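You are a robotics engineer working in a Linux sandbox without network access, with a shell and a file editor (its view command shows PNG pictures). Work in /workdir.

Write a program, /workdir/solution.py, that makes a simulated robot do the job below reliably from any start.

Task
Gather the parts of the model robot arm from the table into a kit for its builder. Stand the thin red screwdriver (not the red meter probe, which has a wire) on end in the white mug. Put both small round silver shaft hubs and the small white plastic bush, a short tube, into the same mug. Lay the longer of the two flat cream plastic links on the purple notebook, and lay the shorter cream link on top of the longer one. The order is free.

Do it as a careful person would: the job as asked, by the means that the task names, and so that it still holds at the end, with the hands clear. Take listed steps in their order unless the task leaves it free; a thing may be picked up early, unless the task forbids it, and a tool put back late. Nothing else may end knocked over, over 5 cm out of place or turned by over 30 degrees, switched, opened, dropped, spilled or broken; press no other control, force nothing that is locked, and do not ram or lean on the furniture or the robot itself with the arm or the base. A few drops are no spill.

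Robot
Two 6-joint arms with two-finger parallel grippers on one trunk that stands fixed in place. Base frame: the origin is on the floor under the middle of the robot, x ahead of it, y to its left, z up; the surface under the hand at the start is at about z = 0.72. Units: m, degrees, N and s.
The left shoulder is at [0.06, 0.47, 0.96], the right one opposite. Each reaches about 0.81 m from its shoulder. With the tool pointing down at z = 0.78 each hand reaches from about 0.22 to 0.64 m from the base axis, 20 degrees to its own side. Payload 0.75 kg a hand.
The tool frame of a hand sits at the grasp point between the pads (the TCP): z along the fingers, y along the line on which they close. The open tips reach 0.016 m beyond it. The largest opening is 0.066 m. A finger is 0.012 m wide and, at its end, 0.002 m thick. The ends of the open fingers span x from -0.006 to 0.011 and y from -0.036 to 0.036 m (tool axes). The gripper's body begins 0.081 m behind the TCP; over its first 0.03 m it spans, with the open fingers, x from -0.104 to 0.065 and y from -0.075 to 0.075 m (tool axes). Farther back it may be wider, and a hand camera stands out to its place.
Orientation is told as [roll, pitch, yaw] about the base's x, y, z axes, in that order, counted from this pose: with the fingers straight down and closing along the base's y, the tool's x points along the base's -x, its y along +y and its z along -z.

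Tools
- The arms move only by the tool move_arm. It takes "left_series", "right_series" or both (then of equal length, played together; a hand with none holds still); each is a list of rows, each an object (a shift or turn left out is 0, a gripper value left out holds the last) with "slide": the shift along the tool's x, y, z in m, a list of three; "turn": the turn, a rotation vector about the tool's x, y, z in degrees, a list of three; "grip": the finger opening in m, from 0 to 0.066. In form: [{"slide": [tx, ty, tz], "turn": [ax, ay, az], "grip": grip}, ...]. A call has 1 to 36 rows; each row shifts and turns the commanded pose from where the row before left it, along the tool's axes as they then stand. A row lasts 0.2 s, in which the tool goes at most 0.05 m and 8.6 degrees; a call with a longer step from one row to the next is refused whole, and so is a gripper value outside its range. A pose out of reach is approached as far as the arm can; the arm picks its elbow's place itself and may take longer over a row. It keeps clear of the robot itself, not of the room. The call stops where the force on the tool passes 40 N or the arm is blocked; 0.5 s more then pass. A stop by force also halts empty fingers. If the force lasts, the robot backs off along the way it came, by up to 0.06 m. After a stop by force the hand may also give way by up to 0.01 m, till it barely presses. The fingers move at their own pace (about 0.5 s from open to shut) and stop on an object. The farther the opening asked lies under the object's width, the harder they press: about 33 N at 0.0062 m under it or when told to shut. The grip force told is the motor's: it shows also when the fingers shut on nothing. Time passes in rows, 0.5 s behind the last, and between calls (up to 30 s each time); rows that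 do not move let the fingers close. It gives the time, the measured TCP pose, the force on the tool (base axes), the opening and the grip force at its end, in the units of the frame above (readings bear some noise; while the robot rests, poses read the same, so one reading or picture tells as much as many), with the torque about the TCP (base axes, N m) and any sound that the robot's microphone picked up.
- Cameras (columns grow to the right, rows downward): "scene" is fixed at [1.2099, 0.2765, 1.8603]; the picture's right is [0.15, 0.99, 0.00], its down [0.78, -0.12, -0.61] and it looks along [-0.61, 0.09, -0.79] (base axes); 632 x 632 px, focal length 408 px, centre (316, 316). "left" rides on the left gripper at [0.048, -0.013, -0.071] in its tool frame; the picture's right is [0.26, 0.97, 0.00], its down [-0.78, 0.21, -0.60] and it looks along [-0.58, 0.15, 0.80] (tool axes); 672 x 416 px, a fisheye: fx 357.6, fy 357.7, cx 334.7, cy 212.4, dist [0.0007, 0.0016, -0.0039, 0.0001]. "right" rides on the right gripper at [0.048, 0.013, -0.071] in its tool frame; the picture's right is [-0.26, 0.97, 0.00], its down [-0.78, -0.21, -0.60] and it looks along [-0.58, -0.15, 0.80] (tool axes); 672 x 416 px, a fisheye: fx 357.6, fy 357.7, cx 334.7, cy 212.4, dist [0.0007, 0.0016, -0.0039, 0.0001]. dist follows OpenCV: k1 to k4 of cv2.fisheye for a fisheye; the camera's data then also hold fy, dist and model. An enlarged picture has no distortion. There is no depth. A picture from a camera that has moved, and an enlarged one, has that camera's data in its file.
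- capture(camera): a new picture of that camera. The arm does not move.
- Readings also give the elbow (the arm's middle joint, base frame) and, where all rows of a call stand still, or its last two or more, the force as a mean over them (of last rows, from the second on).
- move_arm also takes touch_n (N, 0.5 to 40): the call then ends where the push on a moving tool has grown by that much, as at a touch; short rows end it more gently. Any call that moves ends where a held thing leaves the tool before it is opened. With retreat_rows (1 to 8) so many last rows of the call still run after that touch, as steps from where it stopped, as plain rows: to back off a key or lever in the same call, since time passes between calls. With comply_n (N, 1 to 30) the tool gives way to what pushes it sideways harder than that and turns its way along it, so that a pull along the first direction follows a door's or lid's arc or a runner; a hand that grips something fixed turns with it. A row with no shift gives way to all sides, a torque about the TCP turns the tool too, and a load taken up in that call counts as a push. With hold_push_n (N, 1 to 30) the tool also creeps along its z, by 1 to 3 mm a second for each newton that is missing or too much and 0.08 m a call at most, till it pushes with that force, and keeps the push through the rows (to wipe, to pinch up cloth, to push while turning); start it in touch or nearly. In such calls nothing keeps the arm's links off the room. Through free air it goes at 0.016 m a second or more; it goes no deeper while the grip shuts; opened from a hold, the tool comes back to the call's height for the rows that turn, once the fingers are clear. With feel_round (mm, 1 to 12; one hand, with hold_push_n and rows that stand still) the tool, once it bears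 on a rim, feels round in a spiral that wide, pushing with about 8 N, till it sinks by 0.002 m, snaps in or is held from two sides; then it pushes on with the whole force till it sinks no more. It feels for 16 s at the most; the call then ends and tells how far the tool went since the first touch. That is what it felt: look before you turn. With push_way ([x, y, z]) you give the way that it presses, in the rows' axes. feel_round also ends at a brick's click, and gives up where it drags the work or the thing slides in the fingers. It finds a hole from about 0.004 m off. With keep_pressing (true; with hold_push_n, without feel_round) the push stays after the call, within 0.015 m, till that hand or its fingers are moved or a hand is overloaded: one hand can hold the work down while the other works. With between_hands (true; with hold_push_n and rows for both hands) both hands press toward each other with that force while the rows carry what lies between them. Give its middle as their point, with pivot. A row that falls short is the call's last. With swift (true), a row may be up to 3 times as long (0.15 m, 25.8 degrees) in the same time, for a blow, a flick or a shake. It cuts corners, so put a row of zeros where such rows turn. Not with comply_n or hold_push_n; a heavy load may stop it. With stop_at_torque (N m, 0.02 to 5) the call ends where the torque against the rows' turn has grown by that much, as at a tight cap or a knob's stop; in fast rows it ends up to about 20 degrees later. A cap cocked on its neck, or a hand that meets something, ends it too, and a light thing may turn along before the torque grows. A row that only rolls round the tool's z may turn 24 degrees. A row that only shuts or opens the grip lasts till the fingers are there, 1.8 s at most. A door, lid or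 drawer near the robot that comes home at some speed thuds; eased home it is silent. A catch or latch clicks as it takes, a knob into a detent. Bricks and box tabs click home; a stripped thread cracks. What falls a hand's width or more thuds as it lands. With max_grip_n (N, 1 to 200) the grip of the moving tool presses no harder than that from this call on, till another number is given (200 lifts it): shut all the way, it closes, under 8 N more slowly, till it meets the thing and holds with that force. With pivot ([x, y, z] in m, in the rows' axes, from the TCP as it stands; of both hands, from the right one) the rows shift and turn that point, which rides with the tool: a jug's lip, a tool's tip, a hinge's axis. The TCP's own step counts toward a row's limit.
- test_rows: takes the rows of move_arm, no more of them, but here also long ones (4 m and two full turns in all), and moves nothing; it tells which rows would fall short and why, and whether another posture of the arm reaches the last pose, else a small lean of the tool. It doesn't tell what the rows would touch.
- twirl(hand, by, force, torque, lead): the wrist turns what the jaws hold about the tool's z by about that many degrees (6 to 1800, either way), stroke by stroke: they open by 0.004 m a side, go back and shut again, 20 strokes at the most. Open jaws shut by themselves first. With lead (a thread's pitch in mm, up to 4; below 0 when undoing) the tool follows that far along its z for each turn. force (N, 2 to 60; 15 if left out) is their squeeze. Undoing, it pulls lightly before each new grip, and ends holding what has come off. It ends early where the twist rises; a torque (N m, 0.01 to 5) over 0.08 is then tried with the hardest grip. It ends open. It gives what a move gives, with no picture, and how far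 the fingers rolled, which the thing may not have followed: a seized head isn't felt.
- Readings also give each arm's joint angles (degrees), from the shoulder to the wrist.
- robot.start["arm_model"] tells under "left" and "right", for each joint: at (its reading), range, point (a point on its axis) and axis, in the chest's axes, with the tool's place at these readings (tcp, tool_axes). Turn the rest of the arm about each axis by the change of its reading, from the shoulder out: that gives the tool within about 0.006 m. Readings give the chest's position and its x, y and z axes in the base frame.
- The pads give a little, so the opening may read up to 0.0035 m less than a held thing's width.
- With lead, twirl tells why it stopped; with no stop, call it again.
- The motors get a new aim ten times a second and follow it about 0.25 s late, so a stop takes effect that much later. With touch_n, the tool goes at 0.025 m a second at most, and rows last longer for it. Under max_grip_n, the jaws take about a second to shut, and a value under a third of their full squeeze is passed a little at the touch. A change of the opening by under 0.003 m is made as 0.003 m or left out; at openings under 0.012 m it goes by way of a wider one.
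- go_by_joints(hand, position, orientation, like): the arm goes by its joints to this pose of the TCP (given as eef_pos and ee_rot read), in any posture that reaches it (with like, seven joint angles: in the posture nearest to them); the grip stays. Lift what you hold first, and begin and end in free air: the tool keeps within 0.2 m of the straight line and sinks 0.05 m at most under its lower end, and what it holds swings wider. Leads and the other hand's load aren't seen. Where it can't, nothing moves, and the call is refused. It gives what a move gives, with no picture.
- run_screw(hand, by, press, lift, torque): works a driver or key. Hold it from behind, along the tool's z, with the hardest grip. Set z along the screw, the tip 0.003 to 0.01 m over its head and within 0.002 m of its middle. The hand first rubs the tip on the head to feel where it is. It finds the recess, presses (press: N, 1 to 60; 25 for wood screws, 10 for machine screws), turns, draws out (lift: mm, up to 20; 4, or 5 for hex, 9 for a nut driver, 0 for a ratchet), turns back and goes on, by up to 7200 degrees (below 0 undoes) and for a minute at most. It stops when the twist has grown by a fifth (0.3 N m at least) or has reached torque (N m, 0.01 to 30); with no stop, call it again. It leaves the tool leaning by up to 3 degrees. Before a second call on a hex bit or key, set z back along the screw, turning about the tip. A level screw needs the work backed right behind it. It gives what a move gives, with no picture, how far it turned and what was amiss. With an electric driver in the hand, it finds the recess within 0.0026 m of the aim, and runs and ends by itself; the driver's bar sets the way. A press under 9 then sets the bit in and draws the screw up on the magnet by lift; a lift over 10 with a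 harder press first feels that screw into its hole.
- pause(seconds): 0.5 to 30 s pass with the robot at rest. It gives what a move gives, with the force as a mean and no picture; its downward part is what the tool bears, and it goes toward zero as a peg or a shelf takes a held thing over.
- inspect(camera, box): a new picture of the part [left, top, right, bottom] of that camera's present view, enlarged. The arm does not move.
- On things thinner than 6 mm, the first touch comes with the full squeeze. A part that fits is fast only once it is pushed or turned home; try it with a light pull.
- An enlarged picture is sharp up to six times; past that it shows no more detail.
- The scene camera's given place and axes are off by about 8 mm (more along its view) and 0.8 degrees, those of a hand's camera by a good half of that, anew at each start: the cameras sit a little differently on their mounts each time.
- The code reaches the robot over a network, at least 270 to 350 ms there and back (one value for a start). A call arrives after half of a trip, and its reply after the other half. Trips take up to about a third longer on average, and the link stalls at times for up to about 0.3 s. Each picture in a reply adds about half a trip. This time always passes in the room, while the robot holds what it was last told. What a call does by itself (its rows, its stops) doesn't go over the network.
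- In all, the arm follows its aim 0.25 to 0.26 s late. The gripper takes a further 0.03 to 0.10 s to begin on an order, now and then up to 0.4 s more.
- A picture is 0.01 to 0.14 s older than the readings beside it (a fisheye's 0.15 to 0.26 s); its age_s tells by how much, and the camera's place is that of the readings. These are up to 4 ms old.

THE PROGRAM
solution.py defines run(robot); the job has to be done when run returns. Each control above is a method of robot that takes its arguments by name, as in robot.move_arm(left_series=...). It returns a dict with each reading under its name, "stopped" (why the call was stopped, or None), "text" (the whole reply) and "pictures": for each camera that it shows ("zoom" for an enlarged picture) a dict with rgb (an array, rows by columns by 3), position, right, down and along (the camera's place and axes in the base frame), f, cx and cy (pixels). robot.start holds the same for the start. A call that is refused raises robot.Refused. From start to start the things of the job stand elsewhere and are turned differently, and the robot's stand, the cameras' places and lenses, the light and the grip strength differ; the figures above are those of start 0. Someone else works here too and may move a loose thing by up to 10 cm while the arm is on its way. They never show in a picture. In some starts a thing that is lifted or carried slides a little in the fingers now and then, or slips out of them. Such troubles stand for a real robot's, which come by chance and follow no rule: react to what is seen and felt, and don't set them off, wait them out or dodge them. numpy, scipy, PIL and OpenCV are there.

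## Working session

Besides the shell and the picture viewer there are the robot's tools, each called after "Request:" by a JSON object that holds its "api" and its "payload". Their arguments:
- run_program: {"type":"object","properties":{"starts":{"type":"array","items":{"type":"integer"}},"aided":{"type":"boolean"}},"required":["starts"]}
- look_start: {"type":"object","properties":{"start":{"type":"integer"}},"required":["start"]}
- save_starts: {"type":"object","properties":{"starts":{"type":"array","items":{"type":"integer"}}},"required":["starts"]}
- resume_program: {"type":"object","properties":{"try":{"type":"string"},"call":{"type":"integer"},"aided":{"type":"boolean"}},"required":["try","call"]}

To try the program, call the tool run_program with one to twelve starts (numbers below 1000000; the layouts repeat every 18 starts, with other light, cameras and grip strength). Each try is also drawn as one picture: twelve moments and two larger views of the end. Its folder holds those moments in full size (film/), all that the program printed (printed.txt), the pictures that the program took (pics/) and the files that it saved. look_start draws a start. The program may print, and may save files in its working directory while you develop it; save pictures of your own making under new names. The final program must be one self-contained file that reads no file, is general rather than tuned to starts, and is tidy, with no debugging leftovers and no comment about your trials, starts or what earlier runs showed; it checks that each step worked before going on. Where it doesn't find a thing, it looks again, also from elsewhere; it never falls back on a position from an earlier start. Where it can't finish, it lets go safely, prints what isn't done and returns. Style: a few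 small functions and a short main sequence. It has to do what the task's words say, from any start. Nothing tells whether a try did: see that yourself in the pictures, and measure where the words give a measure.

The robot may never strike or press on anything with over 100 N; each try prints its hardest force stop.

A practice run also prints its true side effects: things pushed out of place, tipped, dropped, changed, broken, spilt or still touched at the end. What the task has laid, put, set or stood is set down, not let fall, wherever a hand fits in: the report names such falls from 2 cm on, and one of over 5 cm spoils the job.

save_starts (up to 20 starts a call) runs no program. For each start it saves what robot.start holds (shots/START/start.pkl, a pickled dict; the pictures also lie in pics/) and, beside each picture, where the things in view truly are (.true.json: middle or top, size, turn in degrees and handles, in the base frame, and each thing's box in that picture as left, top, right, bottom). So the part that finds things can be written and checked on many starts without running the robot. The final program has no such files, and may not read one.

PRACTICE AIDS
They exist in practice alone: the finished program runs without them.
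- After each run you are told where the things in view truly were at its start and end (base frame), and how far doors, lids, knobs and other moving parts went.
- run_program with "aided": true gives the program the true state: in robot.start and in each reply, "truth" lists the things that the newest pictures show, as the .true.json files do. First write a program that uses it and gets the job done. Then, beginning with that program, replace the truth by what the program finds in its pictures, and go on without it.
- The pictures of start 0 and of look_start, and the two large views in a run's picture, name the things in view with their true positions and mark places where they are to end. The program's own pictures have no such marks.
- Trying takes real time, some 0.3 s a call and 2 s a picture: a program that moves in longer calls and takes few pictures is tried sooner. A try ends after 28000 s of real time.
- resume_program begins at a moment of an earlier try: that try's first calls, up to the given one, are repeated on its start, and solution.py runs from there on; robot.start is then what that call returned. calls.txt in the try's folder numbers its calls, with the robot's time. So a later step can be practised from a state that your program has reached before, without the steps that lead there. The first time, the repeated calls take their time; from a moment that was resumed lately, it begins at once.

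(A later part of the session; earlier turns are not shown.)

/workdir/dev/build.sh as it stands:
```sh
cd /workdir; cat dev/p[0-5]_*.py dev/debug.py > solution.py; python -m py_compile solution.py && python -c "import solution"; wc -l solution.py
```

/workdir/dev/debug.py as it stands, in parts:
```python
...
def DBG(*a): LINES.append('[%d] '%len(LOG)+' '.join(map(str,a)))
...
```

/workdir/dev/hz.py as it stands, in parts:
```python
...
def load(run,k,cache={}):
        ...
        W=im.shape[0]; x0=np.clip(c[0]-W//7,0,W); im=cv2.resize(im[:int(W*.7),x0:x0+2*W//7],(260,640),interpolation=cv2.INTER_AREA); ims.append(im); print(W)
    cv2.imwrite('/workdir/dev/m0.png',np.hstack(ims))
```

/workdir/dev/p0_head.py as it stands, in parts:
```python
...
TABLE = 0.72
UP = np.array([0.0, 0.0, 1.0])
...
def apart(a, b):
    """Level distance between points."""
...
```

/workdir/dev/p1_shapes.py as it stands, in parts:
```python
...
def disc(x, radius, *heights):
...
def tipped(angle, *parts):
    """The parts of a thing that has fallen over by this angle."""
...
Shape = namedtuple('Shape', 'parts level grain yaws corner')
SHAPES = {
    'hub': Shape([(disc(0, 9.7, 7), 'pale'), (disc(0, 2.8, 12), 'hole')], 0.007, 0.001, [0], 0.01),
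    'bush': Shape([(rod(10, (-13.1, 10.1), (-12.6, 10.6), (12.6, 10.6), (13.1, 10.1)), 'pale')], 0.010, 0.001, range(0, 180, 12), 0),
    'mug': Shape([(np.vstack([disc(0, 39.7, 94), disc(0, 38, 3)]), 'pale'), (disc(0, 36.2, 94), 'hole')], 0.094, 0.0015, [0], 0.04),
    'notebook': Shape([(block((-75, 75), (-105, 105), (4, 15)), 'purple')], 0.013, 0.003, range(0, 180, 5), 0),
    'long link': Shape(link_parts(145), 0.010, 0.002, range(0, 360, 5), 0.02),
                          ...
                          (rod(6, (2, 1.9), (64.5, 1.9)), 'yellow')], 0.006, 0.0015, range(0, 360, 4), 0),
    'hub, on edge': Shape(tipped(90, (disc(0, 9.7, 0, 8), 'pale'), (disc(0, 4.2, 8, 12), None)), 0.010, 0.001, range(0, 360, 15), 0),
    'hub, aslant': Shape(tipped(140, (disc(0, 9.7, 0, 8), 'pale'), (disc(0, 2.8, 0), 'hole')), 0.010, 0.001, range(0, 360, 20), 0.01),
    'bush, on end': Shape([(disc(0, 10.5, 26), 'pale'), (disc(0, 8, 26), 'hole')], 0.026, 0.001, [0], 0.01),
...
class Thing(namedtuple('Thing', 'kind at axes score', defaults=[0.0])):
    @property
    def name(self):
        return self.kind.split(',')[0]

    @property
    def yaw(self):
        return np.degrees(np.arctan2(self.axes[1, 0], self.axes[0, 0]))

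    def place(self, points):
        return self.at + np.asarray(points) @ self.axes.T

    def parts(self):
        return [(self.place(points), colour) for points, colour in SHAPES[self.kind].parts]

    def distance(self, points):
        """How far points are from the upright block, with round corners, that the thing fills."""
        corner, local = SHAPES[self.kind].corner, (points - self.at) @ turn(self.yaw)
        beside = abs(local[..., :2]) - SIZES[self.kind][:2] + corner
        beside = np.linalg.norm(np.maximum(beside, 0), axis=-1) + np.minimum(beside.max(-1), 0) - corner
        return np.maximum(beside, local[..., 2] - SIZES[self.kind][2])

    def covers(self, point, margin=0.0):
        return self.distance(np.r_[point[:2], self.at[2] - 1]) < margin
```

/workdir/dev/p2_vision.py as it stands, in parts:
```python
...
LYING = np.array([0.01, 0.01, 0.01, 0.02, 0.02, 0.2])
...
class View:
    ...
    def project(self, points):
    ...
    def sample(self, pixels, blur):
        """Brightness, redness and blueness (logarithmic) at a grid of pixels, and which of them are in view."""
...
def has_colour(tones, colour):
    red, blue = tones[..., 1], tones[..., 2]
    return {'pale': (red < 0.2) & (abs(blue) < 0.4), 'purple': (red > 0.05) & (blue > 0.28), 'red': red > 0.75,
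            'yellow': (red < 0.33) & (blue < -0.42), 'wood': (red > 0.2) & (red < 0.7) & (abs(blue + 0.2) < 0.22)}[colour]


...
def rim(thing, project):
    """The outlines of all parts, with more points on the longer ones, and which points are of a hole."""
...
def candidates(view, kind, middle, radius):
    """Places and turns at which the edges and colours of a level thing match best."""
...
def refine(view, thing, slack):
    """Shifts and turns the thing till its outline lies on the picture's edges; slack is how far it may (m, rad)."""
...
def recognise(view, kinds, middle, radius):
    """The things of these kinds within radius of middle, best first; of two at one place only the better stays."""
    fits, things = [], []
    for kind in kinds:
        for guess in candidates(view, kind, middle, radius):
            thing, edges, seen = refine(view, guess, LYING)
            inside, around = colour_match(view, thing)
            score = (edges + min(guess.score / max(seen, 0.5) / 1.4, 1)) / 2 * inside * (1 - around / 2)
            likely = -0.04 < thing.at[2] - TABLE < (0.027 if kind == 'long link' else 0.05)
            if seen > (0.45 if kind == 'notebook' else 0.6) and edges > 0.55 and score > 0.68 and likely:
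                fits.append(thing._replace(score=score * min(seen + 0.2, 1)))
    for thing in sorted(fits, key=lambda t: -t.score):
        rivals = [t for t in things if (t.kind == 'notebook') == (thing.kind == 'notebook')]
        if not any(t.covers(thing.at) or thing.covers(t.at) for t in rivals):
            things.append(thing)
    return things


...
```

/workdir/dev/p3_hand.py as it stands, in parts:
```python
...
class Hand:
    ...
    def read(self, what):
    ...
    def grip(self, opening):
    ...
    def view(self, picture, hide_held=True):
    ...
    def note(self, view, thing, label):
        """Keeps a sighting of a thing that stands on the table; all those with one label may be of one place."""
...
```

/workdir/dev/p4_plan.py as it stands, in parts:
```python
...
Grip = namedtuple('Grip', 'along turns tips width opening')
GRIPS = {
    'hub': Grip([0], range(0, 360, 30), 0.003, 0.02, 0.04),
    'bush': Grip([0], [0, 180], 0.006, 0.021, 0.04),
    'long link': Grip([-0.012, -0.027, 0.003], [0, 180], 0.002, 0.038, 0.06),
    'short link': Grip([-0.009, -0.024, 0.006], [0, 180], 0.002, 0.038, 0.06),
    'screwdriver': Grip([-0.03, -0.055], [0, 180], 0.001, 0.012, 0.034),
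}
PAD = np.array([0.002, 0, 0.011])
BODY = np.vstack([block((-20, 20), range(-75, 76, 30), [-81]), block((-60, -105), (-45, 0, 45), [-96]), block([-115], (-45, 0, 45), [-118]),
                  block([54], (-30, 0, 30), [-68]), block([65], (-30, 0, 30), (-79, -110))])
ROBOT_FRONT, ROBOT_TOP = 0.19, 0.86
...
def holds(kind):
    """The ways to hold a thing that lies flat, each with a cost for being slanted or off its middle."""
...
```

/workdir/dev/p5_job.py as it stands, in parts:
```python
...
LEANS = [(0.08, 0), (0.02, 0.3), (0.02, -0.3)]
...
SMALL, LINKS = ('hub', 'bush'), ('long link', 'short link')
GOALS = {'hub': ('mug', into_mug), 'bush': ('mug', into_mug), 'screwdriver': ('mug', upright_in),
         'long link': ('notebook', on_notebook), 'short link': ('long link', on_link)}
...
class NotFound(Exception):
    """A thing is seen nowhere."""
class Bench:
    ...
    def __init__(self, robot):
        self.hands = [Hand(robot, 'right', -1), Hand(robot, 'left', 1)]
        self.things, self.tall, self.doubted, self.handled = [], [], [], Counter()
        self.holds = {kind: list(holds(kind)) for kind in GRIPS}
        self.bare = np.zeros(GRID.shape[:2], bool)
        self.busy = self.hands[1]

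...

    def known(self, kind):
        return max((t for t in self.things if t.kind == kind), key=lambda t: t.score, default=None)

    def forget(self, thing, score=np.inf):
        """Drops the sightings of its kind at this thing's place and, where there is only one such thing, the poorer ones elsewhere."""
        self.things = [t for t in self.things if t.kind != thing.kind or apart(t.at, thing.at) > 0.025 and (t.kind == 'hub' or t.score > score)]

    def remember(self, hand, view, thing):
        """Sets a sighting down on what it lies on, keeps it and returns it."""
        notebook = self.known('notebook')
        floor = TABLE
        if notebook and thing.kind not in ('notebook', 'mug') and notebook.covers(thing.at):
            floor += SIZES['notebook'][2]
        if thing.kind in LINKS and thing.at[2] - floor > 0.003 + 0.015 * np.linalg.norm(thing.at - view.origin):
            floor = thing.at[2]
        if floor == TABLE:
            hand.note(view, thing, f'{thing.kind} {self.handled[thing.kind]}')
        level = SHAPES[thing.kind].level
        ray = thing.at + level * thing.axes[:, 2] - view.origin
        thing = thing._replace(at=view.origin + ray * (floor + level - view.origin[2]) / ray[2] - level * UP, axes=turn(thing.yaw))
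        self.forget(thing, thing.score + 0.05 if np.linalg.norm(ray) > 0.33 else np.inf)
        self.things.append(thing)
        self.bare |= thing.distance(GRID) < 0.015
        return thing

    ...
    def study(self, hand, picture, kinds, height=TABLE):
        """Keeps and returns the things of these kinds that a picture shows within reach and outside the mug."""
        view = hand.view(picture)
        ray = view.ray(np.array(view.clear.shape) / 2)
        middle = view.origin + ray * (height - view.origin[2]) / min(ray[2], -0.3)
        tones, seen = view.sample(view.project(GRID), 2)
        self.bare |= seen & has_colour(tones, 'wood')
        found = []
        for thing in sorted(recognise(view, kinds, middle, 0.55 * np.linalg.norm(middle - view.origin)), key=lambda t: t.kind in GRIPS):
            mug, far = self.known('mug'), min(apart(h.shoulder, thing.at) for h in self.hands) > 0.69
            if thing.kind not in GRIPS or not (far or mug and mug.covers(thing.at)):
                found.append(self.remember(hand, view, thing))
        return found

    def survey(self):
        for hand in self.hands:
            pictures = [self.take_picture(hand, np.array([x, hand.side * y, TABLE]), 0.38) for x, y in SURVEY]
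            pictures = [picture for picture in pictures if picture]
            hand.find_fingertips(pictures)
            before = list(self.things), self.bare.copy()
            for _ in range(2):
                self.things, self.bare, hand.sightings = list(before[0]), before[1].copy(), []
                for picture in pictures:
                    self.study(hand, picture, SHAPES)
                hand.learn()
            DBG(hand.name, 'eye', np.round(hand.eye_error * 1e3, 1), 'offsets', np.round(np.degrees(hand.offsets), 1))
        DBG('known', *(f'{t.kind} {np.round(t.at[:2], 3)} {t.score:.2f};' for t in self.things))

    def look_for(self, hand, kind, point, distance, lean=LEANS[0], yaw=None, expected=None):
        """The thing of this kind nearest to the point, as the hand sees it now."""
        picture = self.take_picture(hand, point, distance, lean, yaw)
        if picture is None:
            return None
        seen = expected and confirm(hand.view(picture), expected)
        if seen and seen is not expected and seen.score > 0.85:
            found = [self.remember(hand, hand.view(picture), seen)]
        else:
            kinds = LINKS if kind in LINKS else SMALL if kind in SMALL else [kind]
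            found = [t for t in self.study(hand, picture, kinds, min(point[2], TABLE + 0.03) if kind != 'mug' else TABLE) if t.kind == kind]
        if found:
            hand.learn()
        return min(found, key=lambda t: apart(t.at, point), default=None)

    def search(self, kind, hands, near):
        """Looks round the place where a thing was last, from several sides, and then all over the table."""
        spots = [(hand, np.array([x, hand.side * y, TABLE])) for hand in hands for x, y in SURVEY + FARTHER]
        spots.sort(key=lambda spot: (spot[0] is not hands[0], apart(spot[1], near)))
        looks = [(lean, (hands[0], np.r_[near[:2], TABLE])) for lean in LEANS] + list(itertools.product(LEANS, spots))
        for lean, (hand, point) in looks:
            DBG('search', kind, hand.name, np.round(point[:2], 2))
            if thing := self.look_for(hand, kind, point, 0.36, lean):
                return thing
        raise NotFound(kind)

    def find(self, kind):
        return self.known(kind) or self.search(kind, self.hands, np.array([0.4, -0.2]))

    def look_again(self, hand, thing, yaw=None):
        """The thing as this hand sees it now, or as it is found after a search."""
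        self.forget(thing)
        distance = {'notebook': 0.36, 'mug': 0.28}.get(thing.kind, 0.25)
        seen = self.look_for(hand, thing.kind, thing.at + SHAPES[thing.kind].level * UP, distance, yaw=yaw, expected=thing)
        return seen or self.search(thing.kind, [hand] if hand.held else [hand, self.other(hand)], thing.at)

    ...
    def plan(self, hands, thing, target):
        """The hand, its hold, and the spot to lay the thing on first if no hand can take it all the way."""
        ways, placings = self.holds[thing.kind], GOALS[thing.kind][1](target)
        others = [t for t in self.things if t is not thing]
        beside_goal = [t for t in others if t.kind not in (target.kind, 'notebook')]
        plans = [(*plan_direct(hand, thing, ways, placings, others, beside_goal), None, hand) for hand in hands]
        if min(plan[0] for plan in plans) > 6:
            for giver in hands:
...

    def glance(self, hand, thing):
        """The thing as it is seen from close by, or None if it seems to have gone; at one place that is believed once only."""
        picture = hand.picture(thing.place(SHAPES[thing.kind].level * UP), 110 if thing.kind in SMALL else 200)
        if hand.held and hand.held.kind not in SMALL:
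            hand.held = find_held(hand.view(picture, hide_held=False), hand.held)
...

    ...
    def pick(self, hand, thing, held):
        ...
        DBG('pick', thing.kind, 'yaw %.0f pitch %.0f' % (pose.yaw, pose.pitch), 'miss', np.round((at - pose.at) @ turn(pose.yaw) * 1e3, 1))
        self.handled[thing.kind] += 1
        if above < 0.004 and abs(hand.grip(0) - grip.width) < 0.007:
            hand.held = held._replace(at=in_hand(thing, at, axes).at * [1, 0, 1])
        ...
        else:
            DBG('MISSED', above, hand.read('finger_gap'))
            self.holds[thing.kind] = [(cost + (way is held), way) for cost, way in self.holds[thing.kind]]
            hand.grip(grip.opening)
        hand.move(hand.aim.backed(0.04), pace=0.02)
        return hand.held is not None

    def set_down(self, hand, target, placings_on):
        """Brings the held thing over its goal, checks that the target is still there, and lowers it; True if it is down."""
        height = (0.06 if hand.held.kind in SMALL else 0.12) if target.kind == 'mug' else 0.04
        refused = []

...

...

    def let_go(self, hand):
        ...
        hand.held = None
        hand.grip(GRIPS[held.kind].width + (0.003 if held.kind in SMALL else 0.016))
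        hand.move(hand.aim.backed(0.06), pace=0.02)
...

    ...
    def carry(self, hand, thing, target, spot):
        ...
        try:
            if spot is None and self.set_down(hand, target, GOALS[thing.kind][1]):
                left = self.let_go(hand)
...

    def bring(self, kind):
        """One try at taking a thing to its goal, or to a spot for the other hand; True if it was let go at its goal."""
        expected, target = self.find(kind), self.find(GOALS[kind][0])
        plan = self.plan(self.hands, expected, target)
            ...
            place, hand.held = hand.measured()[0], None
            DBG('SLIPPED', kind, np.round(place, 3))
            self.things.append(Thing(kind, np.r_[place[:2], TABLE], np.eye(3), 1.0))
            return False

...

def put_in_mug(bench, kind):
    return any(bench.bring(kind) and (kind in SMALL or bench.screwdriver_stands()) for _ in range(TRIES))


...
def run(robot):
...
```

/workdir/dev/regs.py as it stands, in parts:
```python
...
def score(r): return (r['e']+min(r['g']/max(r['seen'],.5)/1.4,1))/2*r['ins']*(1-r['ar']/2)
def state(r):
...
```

```bash
cd /workdir; python - <<'E'
import sys; sys.argv=['x','dev/r1.pkl','dev/r2.pkl']
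import io,contextlib
with contextlib.redirect_stdout(io.StringIO()): exec(open('dev/regs.py').read())
f=lambda r:'%s:%d g%.2f e%.2f s%.2f in%.2f ar%.2f z%+.0f d%.2f sc%.2f %s %.3f %s'%(r['run'][4:],r['k'],r['g'],r['e'],r['seen'],r['ins'],r['ar'],(r['at'][2]-.72)*1e3,r['d'],score(r),r['near'],r['dist'],np.round(r['at'][:2],2))
for kind,st in (('hub, on edge','hub edge'),('hub, aslant','hub aslant')):
    print(kind)
    for r in R:
        if r['kind']==kind and state(r)==st: print('  ',f(r))
for kind in ('hub, on edge','hub, aslant','hub','bush'):
    print('false',kind)
    for r in sorted((r for r in R if r['kind']==kind and state(r)=='other' and r['seen']>.6 and -.04<r['at'][2]-.72<.05),key=lambda r:-score(r))[:5]: print('  ',f(r))
E
```

```text
hub, on edge
   start20:14 g0.84 e0.89 s1.00 in0.93 ar0.16 z-12 d0.36 sc0.64 shaft hub 0.003 [ 0.36 -0.14]
   start20:15 g0.87 e0.93 s1.00 in1.00 ar0.23 z-8 d0.26 sc0.68 shaft hub 0.003 [ 0.36 -0.14]
   start20:16 g0.78 e0.57 s1.00 in0.81 ar0.00 z-16 d0.26 sc0.46 shaft hub 0.006 [ 0.36 -0.14]
   start20:18 g0.86 e0.86 s1.00 in1.00 ar0.16 z-36 d0.37 sc0.68 shaft hub 0.005 [ 0.39 -0.16]
   start20:19 g0.88 e0.86 s1.00 in1.00 ar0.16 z-21 d0.26 sc0.68 shaft hub 0.006 [ 0.39 -0.16]
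   start20:20 g0.95 e0.79 s1.00 in0.95 ar0.12 z-36 d0.26 sc0.65 shaft hub 0.016 [ 0.39 -0.15]
   start20:22 g0.76 e0.89 s1.00 in1.00 ar0.12 z-40 d0.37 sc0.67 shaft hub 0.003 [ 0.38 -0.15]
   start20:23 g0.80 e0.93 s1.00 in0.94 ar0.14 z-12 d0.26 sc0.65 shaft hub 0.005 [ 0.37 -0.15]
   start20:24 g0.73 e0.61 s1.00 in0.81 ar0.05 z-28 d0.24 sc0.45 shaft hub 0.009 [ 0.37 -0.16]
   start23:47 g0.74 e0.71 s1.00 in0.99 ar0.09 z-32 d0.27 sc0.59 shaft hub 0.005 [ 0.47 -0.24]
   start23:51 g0.79 e0.86 s1.00 in1.00 ar0.12 z-21 d0.27 sc0.67 shaft hub 0.004 [ 0.41 -0.17]
   start23:52 g0.66 e0.64 s1.00 in0.66 ar0.00 z+5 d0.25 sc0.37 shaft hub 0.006 [ 0.41 -0.17]
   start27:22 g0.86 e0.89 s1.00 in0.94 ar0.14 z-7 d0.35 sc0.66 shaft hub 0.005 [ 0.33 -0.03]
   start27:23 g0.94 e0.93 s1.00 in0.98 ar0.11 z-6 d0.26 sc0.74 shaft hub 0.005 [ 0.33 -0.03]
   start27:24 g0.90 e0.82 s1.00 in0.92 ar0.11 z-35 d0.26 sc0.63 shaft hub 0.008 [ 0.33 -0.04]
   start23:21 g0.73 e0.39 s1.00 in1.00 ar0.53 z+13 d0.37 sc0.34 shaft hub 0.017 [ 0.42 -0.29]
   start23:22 g0.71 e0.68 s1.00 in0.94 ar0.55 z+3 d0.26 sc0.40 shaft hub 0.002 [ 0.42 -0.31]
   start23:26 g0.75 e0.46 s1.00 in1.00 ar0.88 z-14 d0.36 sc0.28 shaft hub 0.014 [ 0.43 -0.31]
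   start23:28 g0.72 e0.39 s1.00 in1.00 ar0.69 z+12 d0.36 sc0.30 shaft hub 0.002 [ 0.42 -0.31]
   start23:28 g0.71 e0.54 s1.00 in1.00 ar0.62 z-30 d0.36 sc0.36 shaft hub 0.009 [ 0.42 -0.3 ]
   start23:54 g0.71 e0.46 s1.00 in1.00 ar0.72 z+21 d0.37 sc0.31 shaft hub 0.019 [ 0.42 -0.29]
   start23:78 g0.73 e0.54 s1.00 in0.98 ar0.73 z-3 d0.37 sc0.33 shaft hub 0.015 [ 0.43 -0.31]
   start23:81 g0.75 e0.79 s1.00 in0.94 ar0.27 z-33 d0.36 sc0.54 shaft hub 0.016 [ 0.43 -0.31]
   start23:82 g0.85 e0.82 s1.00 in0.98 ar0.38 z-7 d0.37 sc0.57 shaft hub 0.010 [ 0.42 -0.31]
   start23:128 g0.73 e0.32 s1.00 in0.99 ar0.50 z+0 d0.37 sc0.31 shaft hub 0.021 [ 0.42 -0.28]
hub, aslant
   start23:18 g1.00 e0.86 s1.00 in0.78 ar0.00 z-11 d0.35 sc0.62 shaft hub 0.002 [ 0.37 -0.19]
   start23:19 g0.99 e0.89 s1.00 in0.77 ar0.00 z-8 d0.26 sc0.62 shaft hub 0.002 [ 0.37 -0.19]
   start23:20 g0.85 e0.82 s1.00 in0.82 ar0.00 z-13 d0.25 sc0.59 shaft hub 0.001 [ 0.37 -0.19]
   start27:14 g1.12 e1.00 s1.00 in0.93 ar0.06 z-11 d0.34 sc0.81 shaft hub 0.007 [ 0.36 -0.05]
   start27:15 g1.10 e0.96 s1.00 in0.92 ar0.03 z-7 d0.25 sc0.79 shaft hub 0.005 [ 0.36 -0.05]
   start27:16 g1.14 e0.93 s1.00 in0.95 ar0.00 z-13 d0.25 sc0.83 shaft hub 0.003 [ 0.36 -0.05]
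   start25:23 g0.89 e0.93 s1.00 in1.00 ar1.00 z+8 d0.36 sc0.39 shaft hub 0.011 [ 0.41 -0.22]
   start25:42 g0.89 e1.00 s1.00 in1.00 ar1.00 z+8 d0.38 sc0.41 shaft hub 0.012 [ 0.41 -0.23]
   start25:47 g0.96 e1.00 s1.00 in1.00 ar1.00 z+9 d0.38 sc0.42 shaft hub 0.009 [ 0.41 -0.22]
false hub, on edge
   start23:50 g0.78 e0.62 s0.75 in1.00 ar0.17 z-11 d0.35 sc0.62 test probe 0.291 [0.26 0.67]
   start23:3 g0.92 e0.86 s1.00 in1.00 ar0.36 z-10 d0.38 sc0.62 notebook 0.048 [ 0.51 -0.11]
   start23:62 g0.84 e0.72 s0.64 in0.95 ar0.43 z+2 d0.37 sc0.62 iron cord 0.098 [ 0.68 -0.01]
   start23:3 g0.90 e0.82 s1.00 in1.00 ar0.38 z-8 d0.38 sc0.60 notebook 0.050 [ 0.51 -0.11]
   start23:28 g0.86 e0.89 s1.00 in0.94 ar0.33 z-10 d0.36 sc0.59 notebook 0.054 [ 0.51 -0.12]
false hub, aslant
   start23:10 g1.20 e0.96 s1.00 in0.97 ar0.00 z-39 d0.37 sc0.88 shaft hub 0.037 [0.32 0.02]
   start23:12 g1.13 e0.93 s1.00 in1.00 ar0.45 z-37 d0.37 sc0.67 shaft hub 0.041 [0.28 0.01]
   start23:85 g0.77 e0.82 s1.00 in1.00 ar0.22 z+0 d0.37 sc0.61 rechargeable cell 0.058 [ 0.73 -0.33]
   start25:28 g0.72 e0.82 s1.00 in1.00 ar0.23 z-16 d0.38 sc0.59 spray button 0.104 [ 0.79 -0.23]
   start23:31 g0.69 e0.61 s0.64 in0.86 ar0.12 z+3 d0.26 sc0.56 notebook 0.045 [ 0.51 -0.09]
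false hub
   start23:12 g1.36 e0.96 s1.00 in1.00 ar0.39 z-4 d0.37 sc0.78 shaft hub 0.029 [0.3  0.02]
   start22:2 g0.84 e0.38 s0.89 in1.00 ar0.08 z-4 d0.38 sc0.50 mug 0.041 [ 0.4  -0.34]
   start22:35 g0.68 e0.67 s1.00 in0.97 ar0.28 z+0 d0.37 sc0.48 wiring sheet 0.108 [ 0.69 -0.28]
   start29:75 g0.60 e0.63 s0.70 in1.00 ar0.48 z-33 d0.38 sc0.47 insulated screwdriver 0.278 [ 0.13 -0.6 ]
   start23:31 g0.66 e0.58 s0.70 in0.84 ar0.29 z-10 d0.26 sc0.45 notebook 0.052 [ 0.52 -0.09]
false bush
   start29:42 g0.94 e0.58 s0.63 in1.00 ar0.16 z+12 d0.35 sc0.73 wiring sheet 0.124 [ 0.53 -0.28]
   start23:128 g1.02 e0.71 s0.74 in1.00 ar0.30 z+25 d0.37 sc0.72 wiring sheet 0.107 [ 0.53 -0.46]
   start23:5 g0.80 e0.75 s0.63 in1.00 ar0.29 z+1 d0.38 sc0.71 notebook 0.085 [ 0.43 -0.01]
   start23:5 g0.78 e0.75 s0.63 in1.00 ar0.29 z+4 d0.38 sc0.70 notebook 0.086 [ 0.43 -0.01]
   start23:31 g0.99 e0.54 s0.68 in1.00 ar0.29 z+3 d0.36 sc0.66 wiring sheet 0.114 [ 0.54 -0.29]
```

```bash
cd /workdir; cat > dev/ov.py <<'E'
import sys; sys.path.insert(0,'/workdir/dev')
from hz import *
def over(run,k,kind,at,half=0.025,W=220):
    h,p,e=load(run,k); v=h.view(p); at=np.r_[at[:2],TABLE]
    c=candidates(v,kind,at,0.02)
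    im=p['rgb'][...,::-1]
    t=refine(v,c[0],LYING)[0] if c else Thing(kind,at,np.eye(3))
    c0=v.project(t.at+.008*UP); r=half*v.f/np.linalg.norm(t.at-v.origin); s=W/(2*r); M=np.array([[s,0,W/2-s*c0[0]],[0,s,W/2-s*c0[1]]])
    im=cv2.warpAffine(im,M,(W,W),flags=cv2.INTER_CUBIC)
    for q in v.project(rim(t,v.project)[0]): cv2.circle(im,tuple(np.round(M@np.r_[q,1]).astype(int)),1,(0,255,0),-1)
    cv2.putText(im,'%s:%d z%+.0f'%(run[-2:],k,(t.at[2]-TABLE)*1e3),(3,14),0,.5,(0,255,255),1)
    return im
def sheet(ims,cols):
    ims=ims+[ims[0]*0]*(-len(ims)%cols)
    cv2.imwrite('/workdir/dev/m0.png',np.vstack([np.hstack(ims[i:i+cols]) for i in range(0,len(ims),cols)]))
E
python - <<'E'
import sys; sys.path.insert(0,'/workdir/dev')
from ov import *
E_='hub, on edge'
sheet([over('012_start20',15,E_,[.361,-.138]),over('012_start20',19,E_,[.397,-.161]),over('012_start20',16,E_,[.361,-.138]),over('012_start20',21,E_,[.397,-.161]),over('012_start27',23,E_,[.323,-.033]),over('012_start27',24,E_,[.323,-.033]),over('012_start23',47,E_,[.47,-.234]),
 over('011_start23',22,E_,[.415,-.306]),over('011_start23',3,E_,[.51,-.11]),over('011_start23',28,E_,[.51,-.12]),over('012_start23',19,'hub, aslant',[.373,-.189]),over('011_start23',5,'bush',[.43,-.01]),over('012_start23',5,'bush',[.43,-.01]),over('011_start29',42,'bush',[.53,-.28])],7)
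E
```

```text
(no output)
```

View /workdir/dev/m0.png

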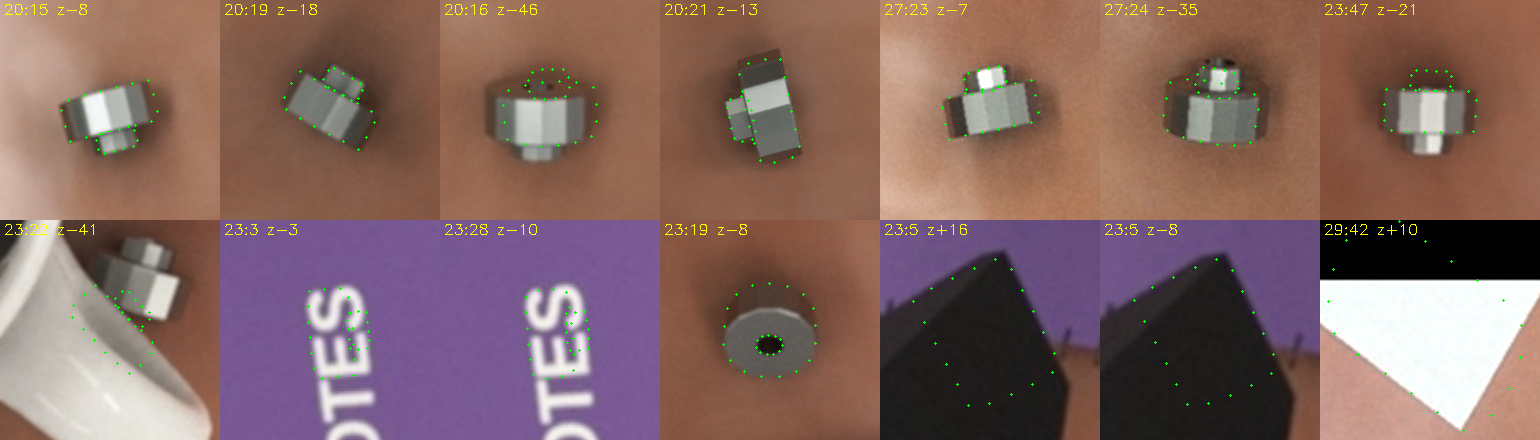

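```bash
cd /workdir; python - <<'E'
import glob,re,numpy as np,collections
G=collections.defaultdict(list)
for d in sorted(glob.glob('runs/011*')):
    L=open(d+'/dbg.txt').read().split('\n'); row=[]
    for i,l in enumerate(L):
        m=re.match(r'\[(\d+)\] (pick|place) (.*?) yaw',l)
        if m:
            c=[x for x in L[:i] if x.startswith('[%s] confirm'%m[1])]
            if c:
                c=c[-1]; k=re.search(r'confirm (.*?) e([\d.]+) s([\d.]+)',c); z=float(c[c.rindex('[')+1:-1].split()[-1])
                G[m[2],k[1]].append(z); row.append('%s%s%+.0f(%s)'%(m[2][:2],k[1][:3],z,k[2][1:]))
    print(d[-2:],' '.join(row))
for k,v in G.items(): print(k,len(v),np.round([np.mean(v),np.std(v)],1))
E
```

```text
20 pihub-4(.00) pihub-3(.00) plmug+0(.68) pihub-5(.00) pihub-4(.00) plmug+0(.68) pibus-3(.00) plmug+0(.88) pilon-1(.00) pilon-4(.00) plnot-6(.00) pisho-0(.00) pisho-4(.94) pllon+0(.00) piscr-0(.94) piscr-2(.98) plmug+0(.00)
22 pihub-2(.00) plmug-0(.82) pihub-1(.00) plmug+0(.84) pibus+0(.00) plmug+0(.85) pilon-0(.00) plnot+1(.00) pisho-0(.00) pisho+0(.92) pisho+0(.95) pllon+0(.00) pllon+0(.00) piscr-1(.94) piscr+2(.00) plmug+0(.00)
23 pihub-4(.00) plmug-0(.85) pihub-5(.00) pibus-1(.00) plmug+2(.89) pilon-0(.99) plnot-4(.93) pisho+0(.99) pllon+1(.00) piscr+0(.94) piscr+1(.96) plmug+0(.00)
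25 pihub-1(.00) plmug+3(.86) pihub-2(.00) plmug+1(.90) pibus-2(.00) plmug+0(.88) pilon-2(.00) plnot+1(.00) pisho-1(.00) pllon+0(.00) piscr-1(.93) piscr-2(.00) plmug+0(.00)
26 pihub-1(.00) plmug+3(.84) pihub-3(.00) plmug+2(.91) pibus-1(.00) plmug-0(.98) pilon-1(.88) plnot+0(.00) pisho-1(.00) pllon+0(.00) piscr+1(.94) piscr-1(.98) plmug+0(.00)
27 pihub-5(.00) plmug+1(.77) pihub-5(.00) plmug+0(.00) pibus-3(.00) plmug-0(.88) pilon-0(.00) plnot-2(.00) pisho-0(.00) pllon+0(.00) piscr+0(.98) piscr-3(.00) piscr-2(.98) plmug+0(.00)
28 pihub-0(.00) plmug+2(.76) pihub-1(.00) plmug+2(.98) pibus-1(.00) plmug-0(.79) pilon-1(.00) pilon-1(.00) plnot-4(.94) pisho+1(.93) pllon+0(.00) piscr+1(.94) piscr+3(.98) plmug+0(.00)
29 pihub-2(.00) plmug+1(.81) pihub-2(.00) plmug+1(.83) pibus-2(.00) plmug+1(.87) pilon-3(.00) plnot-4(.83) pisho+0(.94) pisho+0(.97) pllon+0(.00) piscr+1(.96) piscr+4(.96) plmug+0(.00)
('pick', 'hub') 18 [-2.7  1.6]
('place', 'mug') 31 [0.7 0.9]
('pick', 'bush') 8 [-1.6  1. ]
('pick', 'long link') 10 [-1.5  1.3]
('place', 'notebook') 8 [-2.   2.6]
('pick', 'short link') 12 [-0.3  1.2]
('place', 'long link') 9 [0.1 0.4]
('pick', 'screwdriver') 17 [0.1 1.9]
```

```bash
cd /workdir; export OMP_NUM_THREADS=1 OPENBLAS_NUM_THREADS=1
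(timeout 550 python dev/reg.py "screwdriver" dev/r3.pkl 011_start20 011_start22 011_start25 011_start26 011_start27 010_start19 010_start21) &
timeout 550 python dev/reg.py "screwdriver" dev/r4.pkl 011_start28 011_start29 010_start24 012_start23 ; wait
python - <<'E'
import sys; sys.argv=['x','dev/r3.pkl','dev/r4.pkl']
exec(open('dev/regs.py').read())
f=lambda r:'%s:%d g%.2f e%.2f s%.2f in%.2f ar%.2f z%+.0f d%.2f sc%.2f %s %.3f %s'%(r['run'][4:],r['k'],r['g'],r['e'],r['seen'],r['ins'],r['ar'],(r['at'][2]-.72)*1e3,r['d'],score(r),r['near'],r['dist'],np.round(r['at'][:2],2))
T=[r for r in R if r['near']=='insulated screwdriver' and r['dist']<.03 and r['seen']>.6]
print('true, low'); [print(' ',f(r)) for r in sorted(T,key=score)[:16]]
print('false, high'); [print(' ',f(r)) for r in sorted((r for r in R if not(r['near']=='insulated screwdriver' and r['dist']<.06) and r['seen']>.6),key=lambda r:-score(r))[:5]]
E
```

```text
('screwdriver', 'insulated screwdriver') 57 >.68: 48 [0.58 0.84 0.95 0.99]
true, low
  start26:8 g0.81 e0.86 s0.63 in0.00 ar0.00 z+9 d0.39 sc0.00 insulated screwdriver 0.006 [0.43 0.34]
  start29:7 g0.81 e0.81 s1.00 in0.20 ar0.17 z-13 d0.38 sc0.13 insulated screwdriver 0.010 [0.46 0.29]
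  start29:8 g0.83 e0.92 s0.78 in0.47 ar0.00 z-0 d0.38 sc0.40 insulated screwdriver 0.007 [0.46 0.29]
  start29:65 g1.19 e0.84 s1.00 in0.49 ar0.00 z+1 d0.36 sc0.41 insulated screwdriver 0.000 [0.46 0.29]
  start29:63 g1.24 e0.96 s1.00 in0.53 ar0.00 z+4 d0.35 sc0.49 insulated screwdriver 0.000 [0.46 0.3 ]
  start29:67 g1.20 e0.93 s1.00 in0.65 ar0.00 z+1 d0.26 sc0.58 insulated screwdriver 0.001 [0.46 0.3 ]
  start29:9 g1.28 e0.96 s1.00 in0.62 ar0.00 z-3 d0.39 sc0.58 insulated screwdriver 0.007 [0.46 0.29]
  start29:10 g1.35 e0.88 s1.00 in0.74 ar0.12 z-15 d0.38 sc0.64 insulated screwdriver 0.005 [0.46 0.29]
  start29:71 g1.31 e0.88 s1.00 in0.72 ar0.00 z+3 d0.26 sc0.65 insulated screwdriver 0.006 [ 0.31 -0.  ]
  start23:10 g1.38 e0.52 s1.00 in1.00 ar0.09 z-7 d0.37 sc0.72 insulated screwdriver 0.014 [0.46 0.33]
  start27:47 g1.46 e0.90 s1.00 in0.76 ar0.00 z-2 d0.25 sc0.72 insulated screwdriver 0.004 [0.32 0.06]
  start26:7 g1.47 e0.63 s1.00 in0.90 ar0.00 z-1 d0.39 sc0.73 insulated screwdriver 0.007 [0.43 0.34]
  start22:61 g1.34 e0.87 s1.00 in0.80 ar0.00 z+2 d0.24 sc0.73 insulated screwdriver 0.004 [0.3  0.03]
  start24:7 g1.38 e0.75 s1.00 in0.88 ar0.00 z-0 d0.38 sc0.76 insulated screwdriver 0.001 [0.37 0.3 ]
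  start19:46 g1.42 e0.81 s1.00 in0.84 ar0.00 z+2 d0.25 sc0.76 insulated screwdriver 0.006 [ 0.31 -0.  ]
  start29:66 g1.34 e0.97 s0.94 in0.78 ar0.00 z-3 d0.36 sc0.77 insulated screwdriver 0.001 [0.46 0.3 ]
false, high
  start26:47 g0.74 e0.45 s1.00 in0.11 ar0.00 z+53 d0.37 sc0.06 shaft hub 0.009 [ 0.38 -0.41]
  start24:52 g0.63 e0.52 s1.00 in0.11 ar0.09 z+9 d0.37 sc0.05 shaft hub 0.004 [ 0.46 -0.4 ]
  start20:7 g0.70 e0.54 s1.00 in0.00 ar0.05 z-5 d0.38 sc0.00 insulated screwdriver 0.070 [0.42 0.45]
  start20:8 g0.67 e0.52 s1.00 in0.00 ar0.00 z+2 d0.38 sc0.00 insulated screwdriver 0.070 [0.42 0.45]
  start20:51 g0.74 e0.72 s0.75 in0.00 ar0.00 z+6 d0.26 sc0.00 insulated screwdriver 0.071 [0.42 0.45]
```

```bash
cd /workdir; python - <<'E'
import sys,pickle; sys.path.insert(0,'/workdir/dev')
from hz import *
R=pickle.load(open('dev/r3.pkl','rb'))+pickle.load(open('dev/r4.pkl','rb')); done=set()
for r in R:
    if r['near']=='insulated screwdriver' and r['dist']<.03 and r['seen']>.9 and r['e']>.8 and r['g']>1.1:
        h,p,e=load(r['run'],r['k'])
        if (r['run'],e['hand']) in done: continue
        done.add((r['run'],e['hand'])); v=h.view(p); c=candidates(v,'screwdriver',np.r_[r['at'][:2],TABLE],.03)
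        if not c: continue
        t=refine(v,c[0],LYING)[0]; xs=np.linspace(.01,.06,20)
        tone=lambda y,x0=0:np.round(np.median(v.sample(v.project(t.place([[[x+x0,y,.006] for x in xs]])),.6)[0][0],axis=0),2)
        print(r['run'],r['k'],e['hand'],'shaft',tone(0),'edge',tone(.0012),'wood',tone(.012),'handle',tone(0,-.07))
        load.__defaults__[0].clear()
E
```

```text
011_start20 55 right shaft [ 2.68  0.12 -0.98] edge [ 2.65  0.13 -0.97] wood [ 2.53  0.2  -0.09] handle [ 2.33  0.78 -0.05]
011_start22 57 left shaft [ 2.76  0.05 -0.92] edge [ 2.69  0.15 -1.02] wood [ 2.38  0.42 -0.22] handle [ 2.2   1.1  -0.06]
011_start22 61 right shaft [ 2.79 -0.   -0.54] edge [ 2.78  0.02 -0.75] wood [ 2.61  0.3  -0.14] handle [ 2.47  0.63 -0.03]
011_start25 8 left shaft [ 2.67  0.15 -1.06] edge [ 2.69  0.16 -1.  ] wood [ 2.58  0.15 -0.04] handle [ 2.26  0.9  -0.03]
011_start25 43 right shaft [ 2.67  0.17 -1.15] edge [ 2.64  0.18 -1.14] wood [ 2.35  0.39 -0.21] handle [ 2.12  1.03 -0.05]
011_start26 39 left shaft [ 2.7   0.15 -1.03] edge [ 2.63  0.17 -1.21] wood [ 2.37  0.38 -0.22] handle [ 2.22  0.98 -0.07]
011_start27 10 left shaft [ 2.73  0.1  -0.95] edge [ 2.65  0.19 -1.23] wood [ 2.42  0.39 -0.25] handle [ 2.12  1.19 -0.14]
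011_start27 43 right shaft [ 2.72  0.08 -0.91] edge [ 2.7   0.1  -1.01] wood [ 2.49  0.25 -0.19] handle [ 2.36  0.76 -0.07]
010_start19 7 left shaft [ 2.73  0.1  -0.74] edge [ 2.61  0.18 -0.79] wood [ 2.34  0.48 -0.26] handle [ 2.19  1.11 -0.11]
010_start19 46 right shaft [ 2.79 -0.   -0.71] edge [ 2.75  0.06 -0.86] wood [ 2.59  0.25 -0.14] handle [ 2.4   0.77 -0.05]
010_start21 7 left shaft [ 2.78  0.   -0.62] edge [ 2.74  0.07 -0.65] wood [ 2.53  0.12 -0.14] handle [ 2.29  0.99 -0.13]
010_start21 49 right shaft [ 2.69  0.16 -1.12] edge [ 2.69  0.15 -1.02] wood [ 2.35  0.41 -0.25] handle [ 2.25  0.96 -0.07]
011_start28 8 left shaft [ 2.72  0.09 -0.79] edge [ 2.64  0.14 -0.74] wood [ 2.39  0.36 -0.2 ] handle [ 2.3   0.89 -0.08]
011_start29 9 left shaft [ 2.75  0.01 -0.52] edge [ 2.75  0.01 -0.39] wood [ 2.46  0.34 -0.11] handle [2.24 0.96 0.04]
011_start29 71 right shaft [ 2.76  0.   -0.68] edge [ 2.77 -0.01 -0.51] wood [2.61 0.14 0.  ] handle [2.43 0.64 0.05]
010_start24 42 left shaft [ 2.77  0.03 -0.85] edge [ 2.75  0.06 -0.88] wood [ 2.47  0.35 -0.17] handle [ 2.23  1.1  -0.07]
```

```bash
cd /workdir; python - <<'E'
def sub(p,*pairs):
    s=open(p).read()
    for a,b in pairs:
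        assert s.count(a)==1,(p,a,s.count(a))
        s=s.replace(a,b)
    open(p,'w').write(s)
sub('dev/p1_shapes.py',
 ("tipped(90, (disc(0, 9.7, 0, 8), 'pale'), (disc(0, 4.2, 8, 12), None))","tipped(90, (disc(0, 9.2, 0, 8), 'pale'), (disc(0, 4, 8, 12), None))"),
 ("'hub, aslant': Shape(tipped(140, (disc(0, 9.7, 0, 8), 'pale')","'hub, aslant': Shape(tipped(140, (disc(0, 9.5, 0, 8), 'pale')"),
 ('''    @property
    def yaw(self):''','''    @property
    def fallen(self):
        return self.kind != self.name

    @property
    def yaw(self):'''))
sub('dev/p2_vision.py',
 ("""'red': red > 0.75,
            'yellow': (red < 0.33) & (blue < -0.42), 'wood'""","""'red': (red > 0.5) & (red + blue > 0.48),
            'yellow': (red < 0.33) & (blue + red / 2 < -0.25), 'wood'"""),
 ("min(guess.score / max(seen, 0.5) / 1.4, 1))","min(guess.score / max(seen, 0.5) / (0.9 if thing.fallen else 1.4), 1))"),
 ("fits.append(thing._replace(score=score * min(seen + 0.2, 1)))","fits.append(thing._replace(score=score * min(seen + 0.2, 0.8 if thing.fallen else 1)))"),
)
sub('dev/p4_plan.py',
 ("""    'screwdriver': Grip([-0.03, -0.055], [0, 180], 0.001, 0.012, 0.034),
""","""    'screwdriver': Grip([-0.03, -0.055], [0, 180], 0.001, 0.012, 0.034),
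    'hub, on edge': Grip([0], range(0, 360, 90), 0.003, 0.015, 0.04),
    'hub, aslant': Grip([0], range(0, 360, 30), 0.002, 0.016, 0.04),
    'bush, on end': Grip([0], range(0, 360, 30), 0.008, 0.021, 0.04),
"""))
sub('dev/p5_job.py',
 ("self.things, self.tall, self.doubted, self.handled = [], [], [], Counter()","self.things, self.tall, self.doubted, self.mirages, self.handled = [], [], [], [], Counter()"),
 ("""    def known(self, kind):
        return max((t for t in self.things if t.kind == kind), key""","""    def known(self, name):
        return max((t for t in self.things if t.name == name), key"""),
 ("[t for t in self.things if t.kind != thing.kind or apart(t.at, thing.at) > 0.025 and (t.kind == 'hub' or t.score > score)]","[t for t in self.things if t.name != thing.name or apart(t.at, thing.at) > 0.025 and (t.name == 'hub' or t.score > score)]"),
 ("""        floor = TABLE
""","""        floor, far = TABLE, np.linalg.norm(thing.at - view.origin)
"""),
 ("0.003 + 0.015 * np.linalg.norm(thing.at - view.origin):","0.003 + 0.015 * far:"),
 ("""        if floor == TABLE:
            hand.note(view, thing, f'{thing.kind} {self.handled[thing.kind]}')
""","""        if floor == TABLE and not thing.fallen:
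            hand.note(view, thing, f'{thing.name} {self.handled[thing.name]}')
        if far < 0.2 and not thing.fallen:
            floor = np.clip(thing.at[2], floor - 0.005, floor)
"""),
 ("thing.score + 0.05 if np.linalg.norm(ray) > 0.33 else np.inf","thing.score + 0.05 if far > 0.33 else np.inf"),
 ("""            if thing.kind not in GRIPS or not (far or mug and mug.covers(thing.at)):
""","""            mirage = any(t.name == thing.name and apart(t.at, thing.at) < 0.01 for t in self.mirages)
            if thing.kind not in GRIPS or not (far or mirage or mug and mug.covers(thing.at)):
"""),
 ("self.study(hand, picture, SHAPES)","self.study(hand, picture, [*GOALS, 'mug', 'notebook'])"),
 ("""    def look_for(self, hand, kind, point, distance, lean=LEANS[0], yaw=None, expected=None):
        \"\"\"The thing of this kind nearest""","""    def look_for(self, hand, name, point, distance, lean=LEANS[0], yaw=None, expected=None):
        \"\"\"The thing of this name nearest"""),
 ("""        if seen and seen is not expected and seen.score > 0.85:""","""        if seen and seen is not expected and seen.score > 0.85 and not seen.fallen:"""),
 ("""            kinds = LINKS if kind in LINKS else SMALL if kind in SMALL else [kind]
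            found = [t for t in self.study(hand, picture, kinds, min(point[2], TABLE + 0.03) if kind != 'mug' else TABLE) if t.kind == kind]
""","""            kinds = [*(LINKS if name in LINKS else SMALL if name in SMALL else [name])]
            kinds += [kind for kind in SHAPES if self.handled[name] and kind.startswith(name + ',')]
            found = [t for t in self.study(hand, picture, kinds, min(point[2], TABLE + 0.03) if name != 'mug' else TABLE) if t.name == name]
"""),
 ("def search(self, kind, hands, near):","def search(self, name, hands, near):"),
 ("DBG('search', kind,","DBG('search', name,"),
 ("self.look_for(hand, kind, point, 0.36, lean):","self.look_for(hand, name, point, 0.36, lean):"),
 ("""        raise NotFound(kind)

    def find(self, kind):
        return self.known(kind) or self.search(kind, self.hands""","""        raise NotFound(name)

    def find(self, name):
        return self.known(name) or self.search(name, self.hands"""),
 ("seen = self.look_for(hand, thing.kind, thing.at","seen = self.look_for(hand, thing.name, thing.at"),
 ("return seen or self.search(thing.kind,","return seen or self.search(thing.name,"),
 ("ways, placings = self.holds[thing.kind], GOALS[thing.kind][1](target)","ways, placings = self.holds[thing.kind], GOALS[thing.name][1](target)"),
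 ("110 if thing.kind in SMALL else 200)\n        if hand.held and hand.held.kind not in SMALL:","110 if thing.name in SMALL else 200)\n        if hand.held and hand.held.name not in SMALL:"),
 ("        self.handled[thing.kind] += 1\n","        self.handled[thing.name] += 1\n"),
 ("""            DBG('MISSED', above, hand.read('finger_gap'))
""","""            DBG('MISSED', above, hand.read('finger_gap'))
            if thing.fallen and hand.read('finger_gap') < 0.003:
                self.mirages.append(thing)
"""),
 ("height = (0.06 if hand.held.kind in SMALL else 0.12)","height = (0.06 if hand.held.name in SMALL else 0.12)"),
 ("hand.grip(GRIPS[held.kind].width + (0.003 if held.kind in SMALL else 0.016))","hand.grip(min(hand.read('finger_gap') + (0.005 if held.name in SMALL else 0.017), 0.066))"),
 ("self.set_down(hand, target, GOALS[thing.kind][1])","self.set_down(hand, target, GOALS[thing.name][1])"),
 ("    def bring(self, kind):","    def bring(self, name):"),
 ("expected, target = self.find(kind), self.find(GOALS[kind][0])","expected, target = self.find(name), self.find(GOALS[name][0])"),
 ("""            DBG('SLIPPED', kind, np.round(place, 3))
            self.things.append(Thing(kind, np.r_[place[:2], TABLE], np.eye(3), 1.0))
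""","""            DBG('SLIPPED', name, np.round(place, 3))
            if target.kind == 'mug' and apart(place, self.find('mug').at) < 0.02:
                return True
            self.things.append(Thing(name, np.r_[place[:2], TABLE], np.eye(3), 1.0))
"""),
 ("""def put_in_mug(bench, kind):
    return any(bench.bring(kind) and (kind in SMALL""","""def put_in_mug(bench, name):
    return any(bench.bring(name) and (name in SMALL"""),
)
E
sh dev/build.sh; grep -n "kind" dev/p5_job.py | cut -c1-170
```

```text
1050 solution.py
25:        self.holds = {kind: list(holds(kind)) for kind in GRIPS}
36:        """Drops the sightings of its kind at this thing's place and, where there is only one such thing, the poorer ones elsewhere."""
43:        if notebook and thing.kind not in ('notebook', 'mug') and notebook.covers(thing.at):
45:        if thing.kind in LINKS and thing.at[2] - floor > 0.003 + 0.015 * far:
51:        level = SHAPES[thing.kind].level
89:    def study(self, hand, picture, kinds, height=TABLE):
90:        """Keeps and returns the things of these kinds that a picture shows within reach and outside the mug."""
97:        for thing in sorted(recognise(view, kinds, middle, 0.55 * np.linalg.norm(middle - view.origin)), key=lambda t: t.kind in GRIPS):
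100:            if thing.kind not in GRIPS or not (far or mirage or mug and mug.covers(thing.at)):
116:        DBG('known', *(f'{t.kind} {np.round(t.at[:2], 3)} {t.score:.2f};' for t in self.things))
127:            kinds = [*(LINKS if name in LINKS else SMALL if name in SMALL else [name])]
128:            kinds += [kind for kind in SHAPES if self.handled[name] and kind.startswith(name + ',')]
129:            found = [t for t in self.study(hand, picture, kinds, min(point[2], TABLE + 0.03) if name != 'mug' else TABLE) if t.name == name]
151:        distance = {'notebook': 0.36, 'mug': 0.28}.get(thing.kind, 0.25)
152:        seen = self.look_for(hand, thing.name, thing.at + SHAPES[thing.kind].level * UP, distance, yaw=yaw, expected=thing)
160:        spine = np.outer(np.linspace(-1, 1, 7), [max(SIZES[thing.kind][0] - SIZES[thing.kind][1], 0), 0, 0])
163:            spot = Thing(thing.kind, np.array([x, y, TABLE]), turn(yaw))
165:            room = free[tuple(cells.T)].min() - SIZES[thing.kind][1]
172:        ways, placings = self.holds[thing.kind], GOALS[thing.name][1](target)
174:        beside_goal = [t for t in others if t.kind not in (target.kind, 'notebook')]
181:        DBG('plan', thing.kind, np.round(thing.at, 3), round(thing.yaw), [round(float(p[0]), 1) for p in plans], hand.name, spot and (np.round(spot.at[:2], 2), round(
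186:        picture = hand.picture(thing.place(SHAPES[thing.kind].level * UP), 110 if thing.name in SMALL else 200)
189:        if hand.held and hand.held.kind == thing.kind:
193:        if seen is None and not any(t.kind == thing.kind and apart(t.at, thing.at) < 0.012 for t in self.doubted):
194:            DBG('DOUBT', thing.kind)
203:        grip = GRIPS[thing.kind]
211:        DBG('pick', thing.kind, 'yaw %.0f pitch %.0f' % (pose.yaw, pose.pitch), 'miss', np.round((at - pose.at) @ turn(pose.yaw) * 1e3, 1))
220:            self.holds[thing.kind] = [(cost + (way is held), way) for cost, way in self.holds[thing.kind]]
227:        height = (0.06 if hand.held.name in SMALL else 0.12) if target.kind == 'mug' else 0.04
232:            return best_placing(hand, hand.held, placings, [t for t in self.things if t.kind not in (target.kind, 'notebook')])[1]
241:                DBG('place', hand.held.kind, 'yaw %.0f pitch %.0f' % (pose.yaw, pose.pitch), 'miss', np.round((hand.measured()[0] - pose.at) * 1e3, 1), hand.read('fin
242:                if above < 0.01 + 0.005 * len(refused) and (target.kind != 'mug' or self.glance(hand, seen)):
247:            target = seen or (target if target.kind == hand.held.kind else self.look_again(hand, target))
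256:        return Thing(held.kind, at + axes @ held.at, turn(Thing(held.kind, at, axes @ held.axes).yaw), 1.0)
270:                if thing.kind in LINKS:
297:            if target.kind == 'mug' and apart(place, self.find('mug').at) < 0.02:
```

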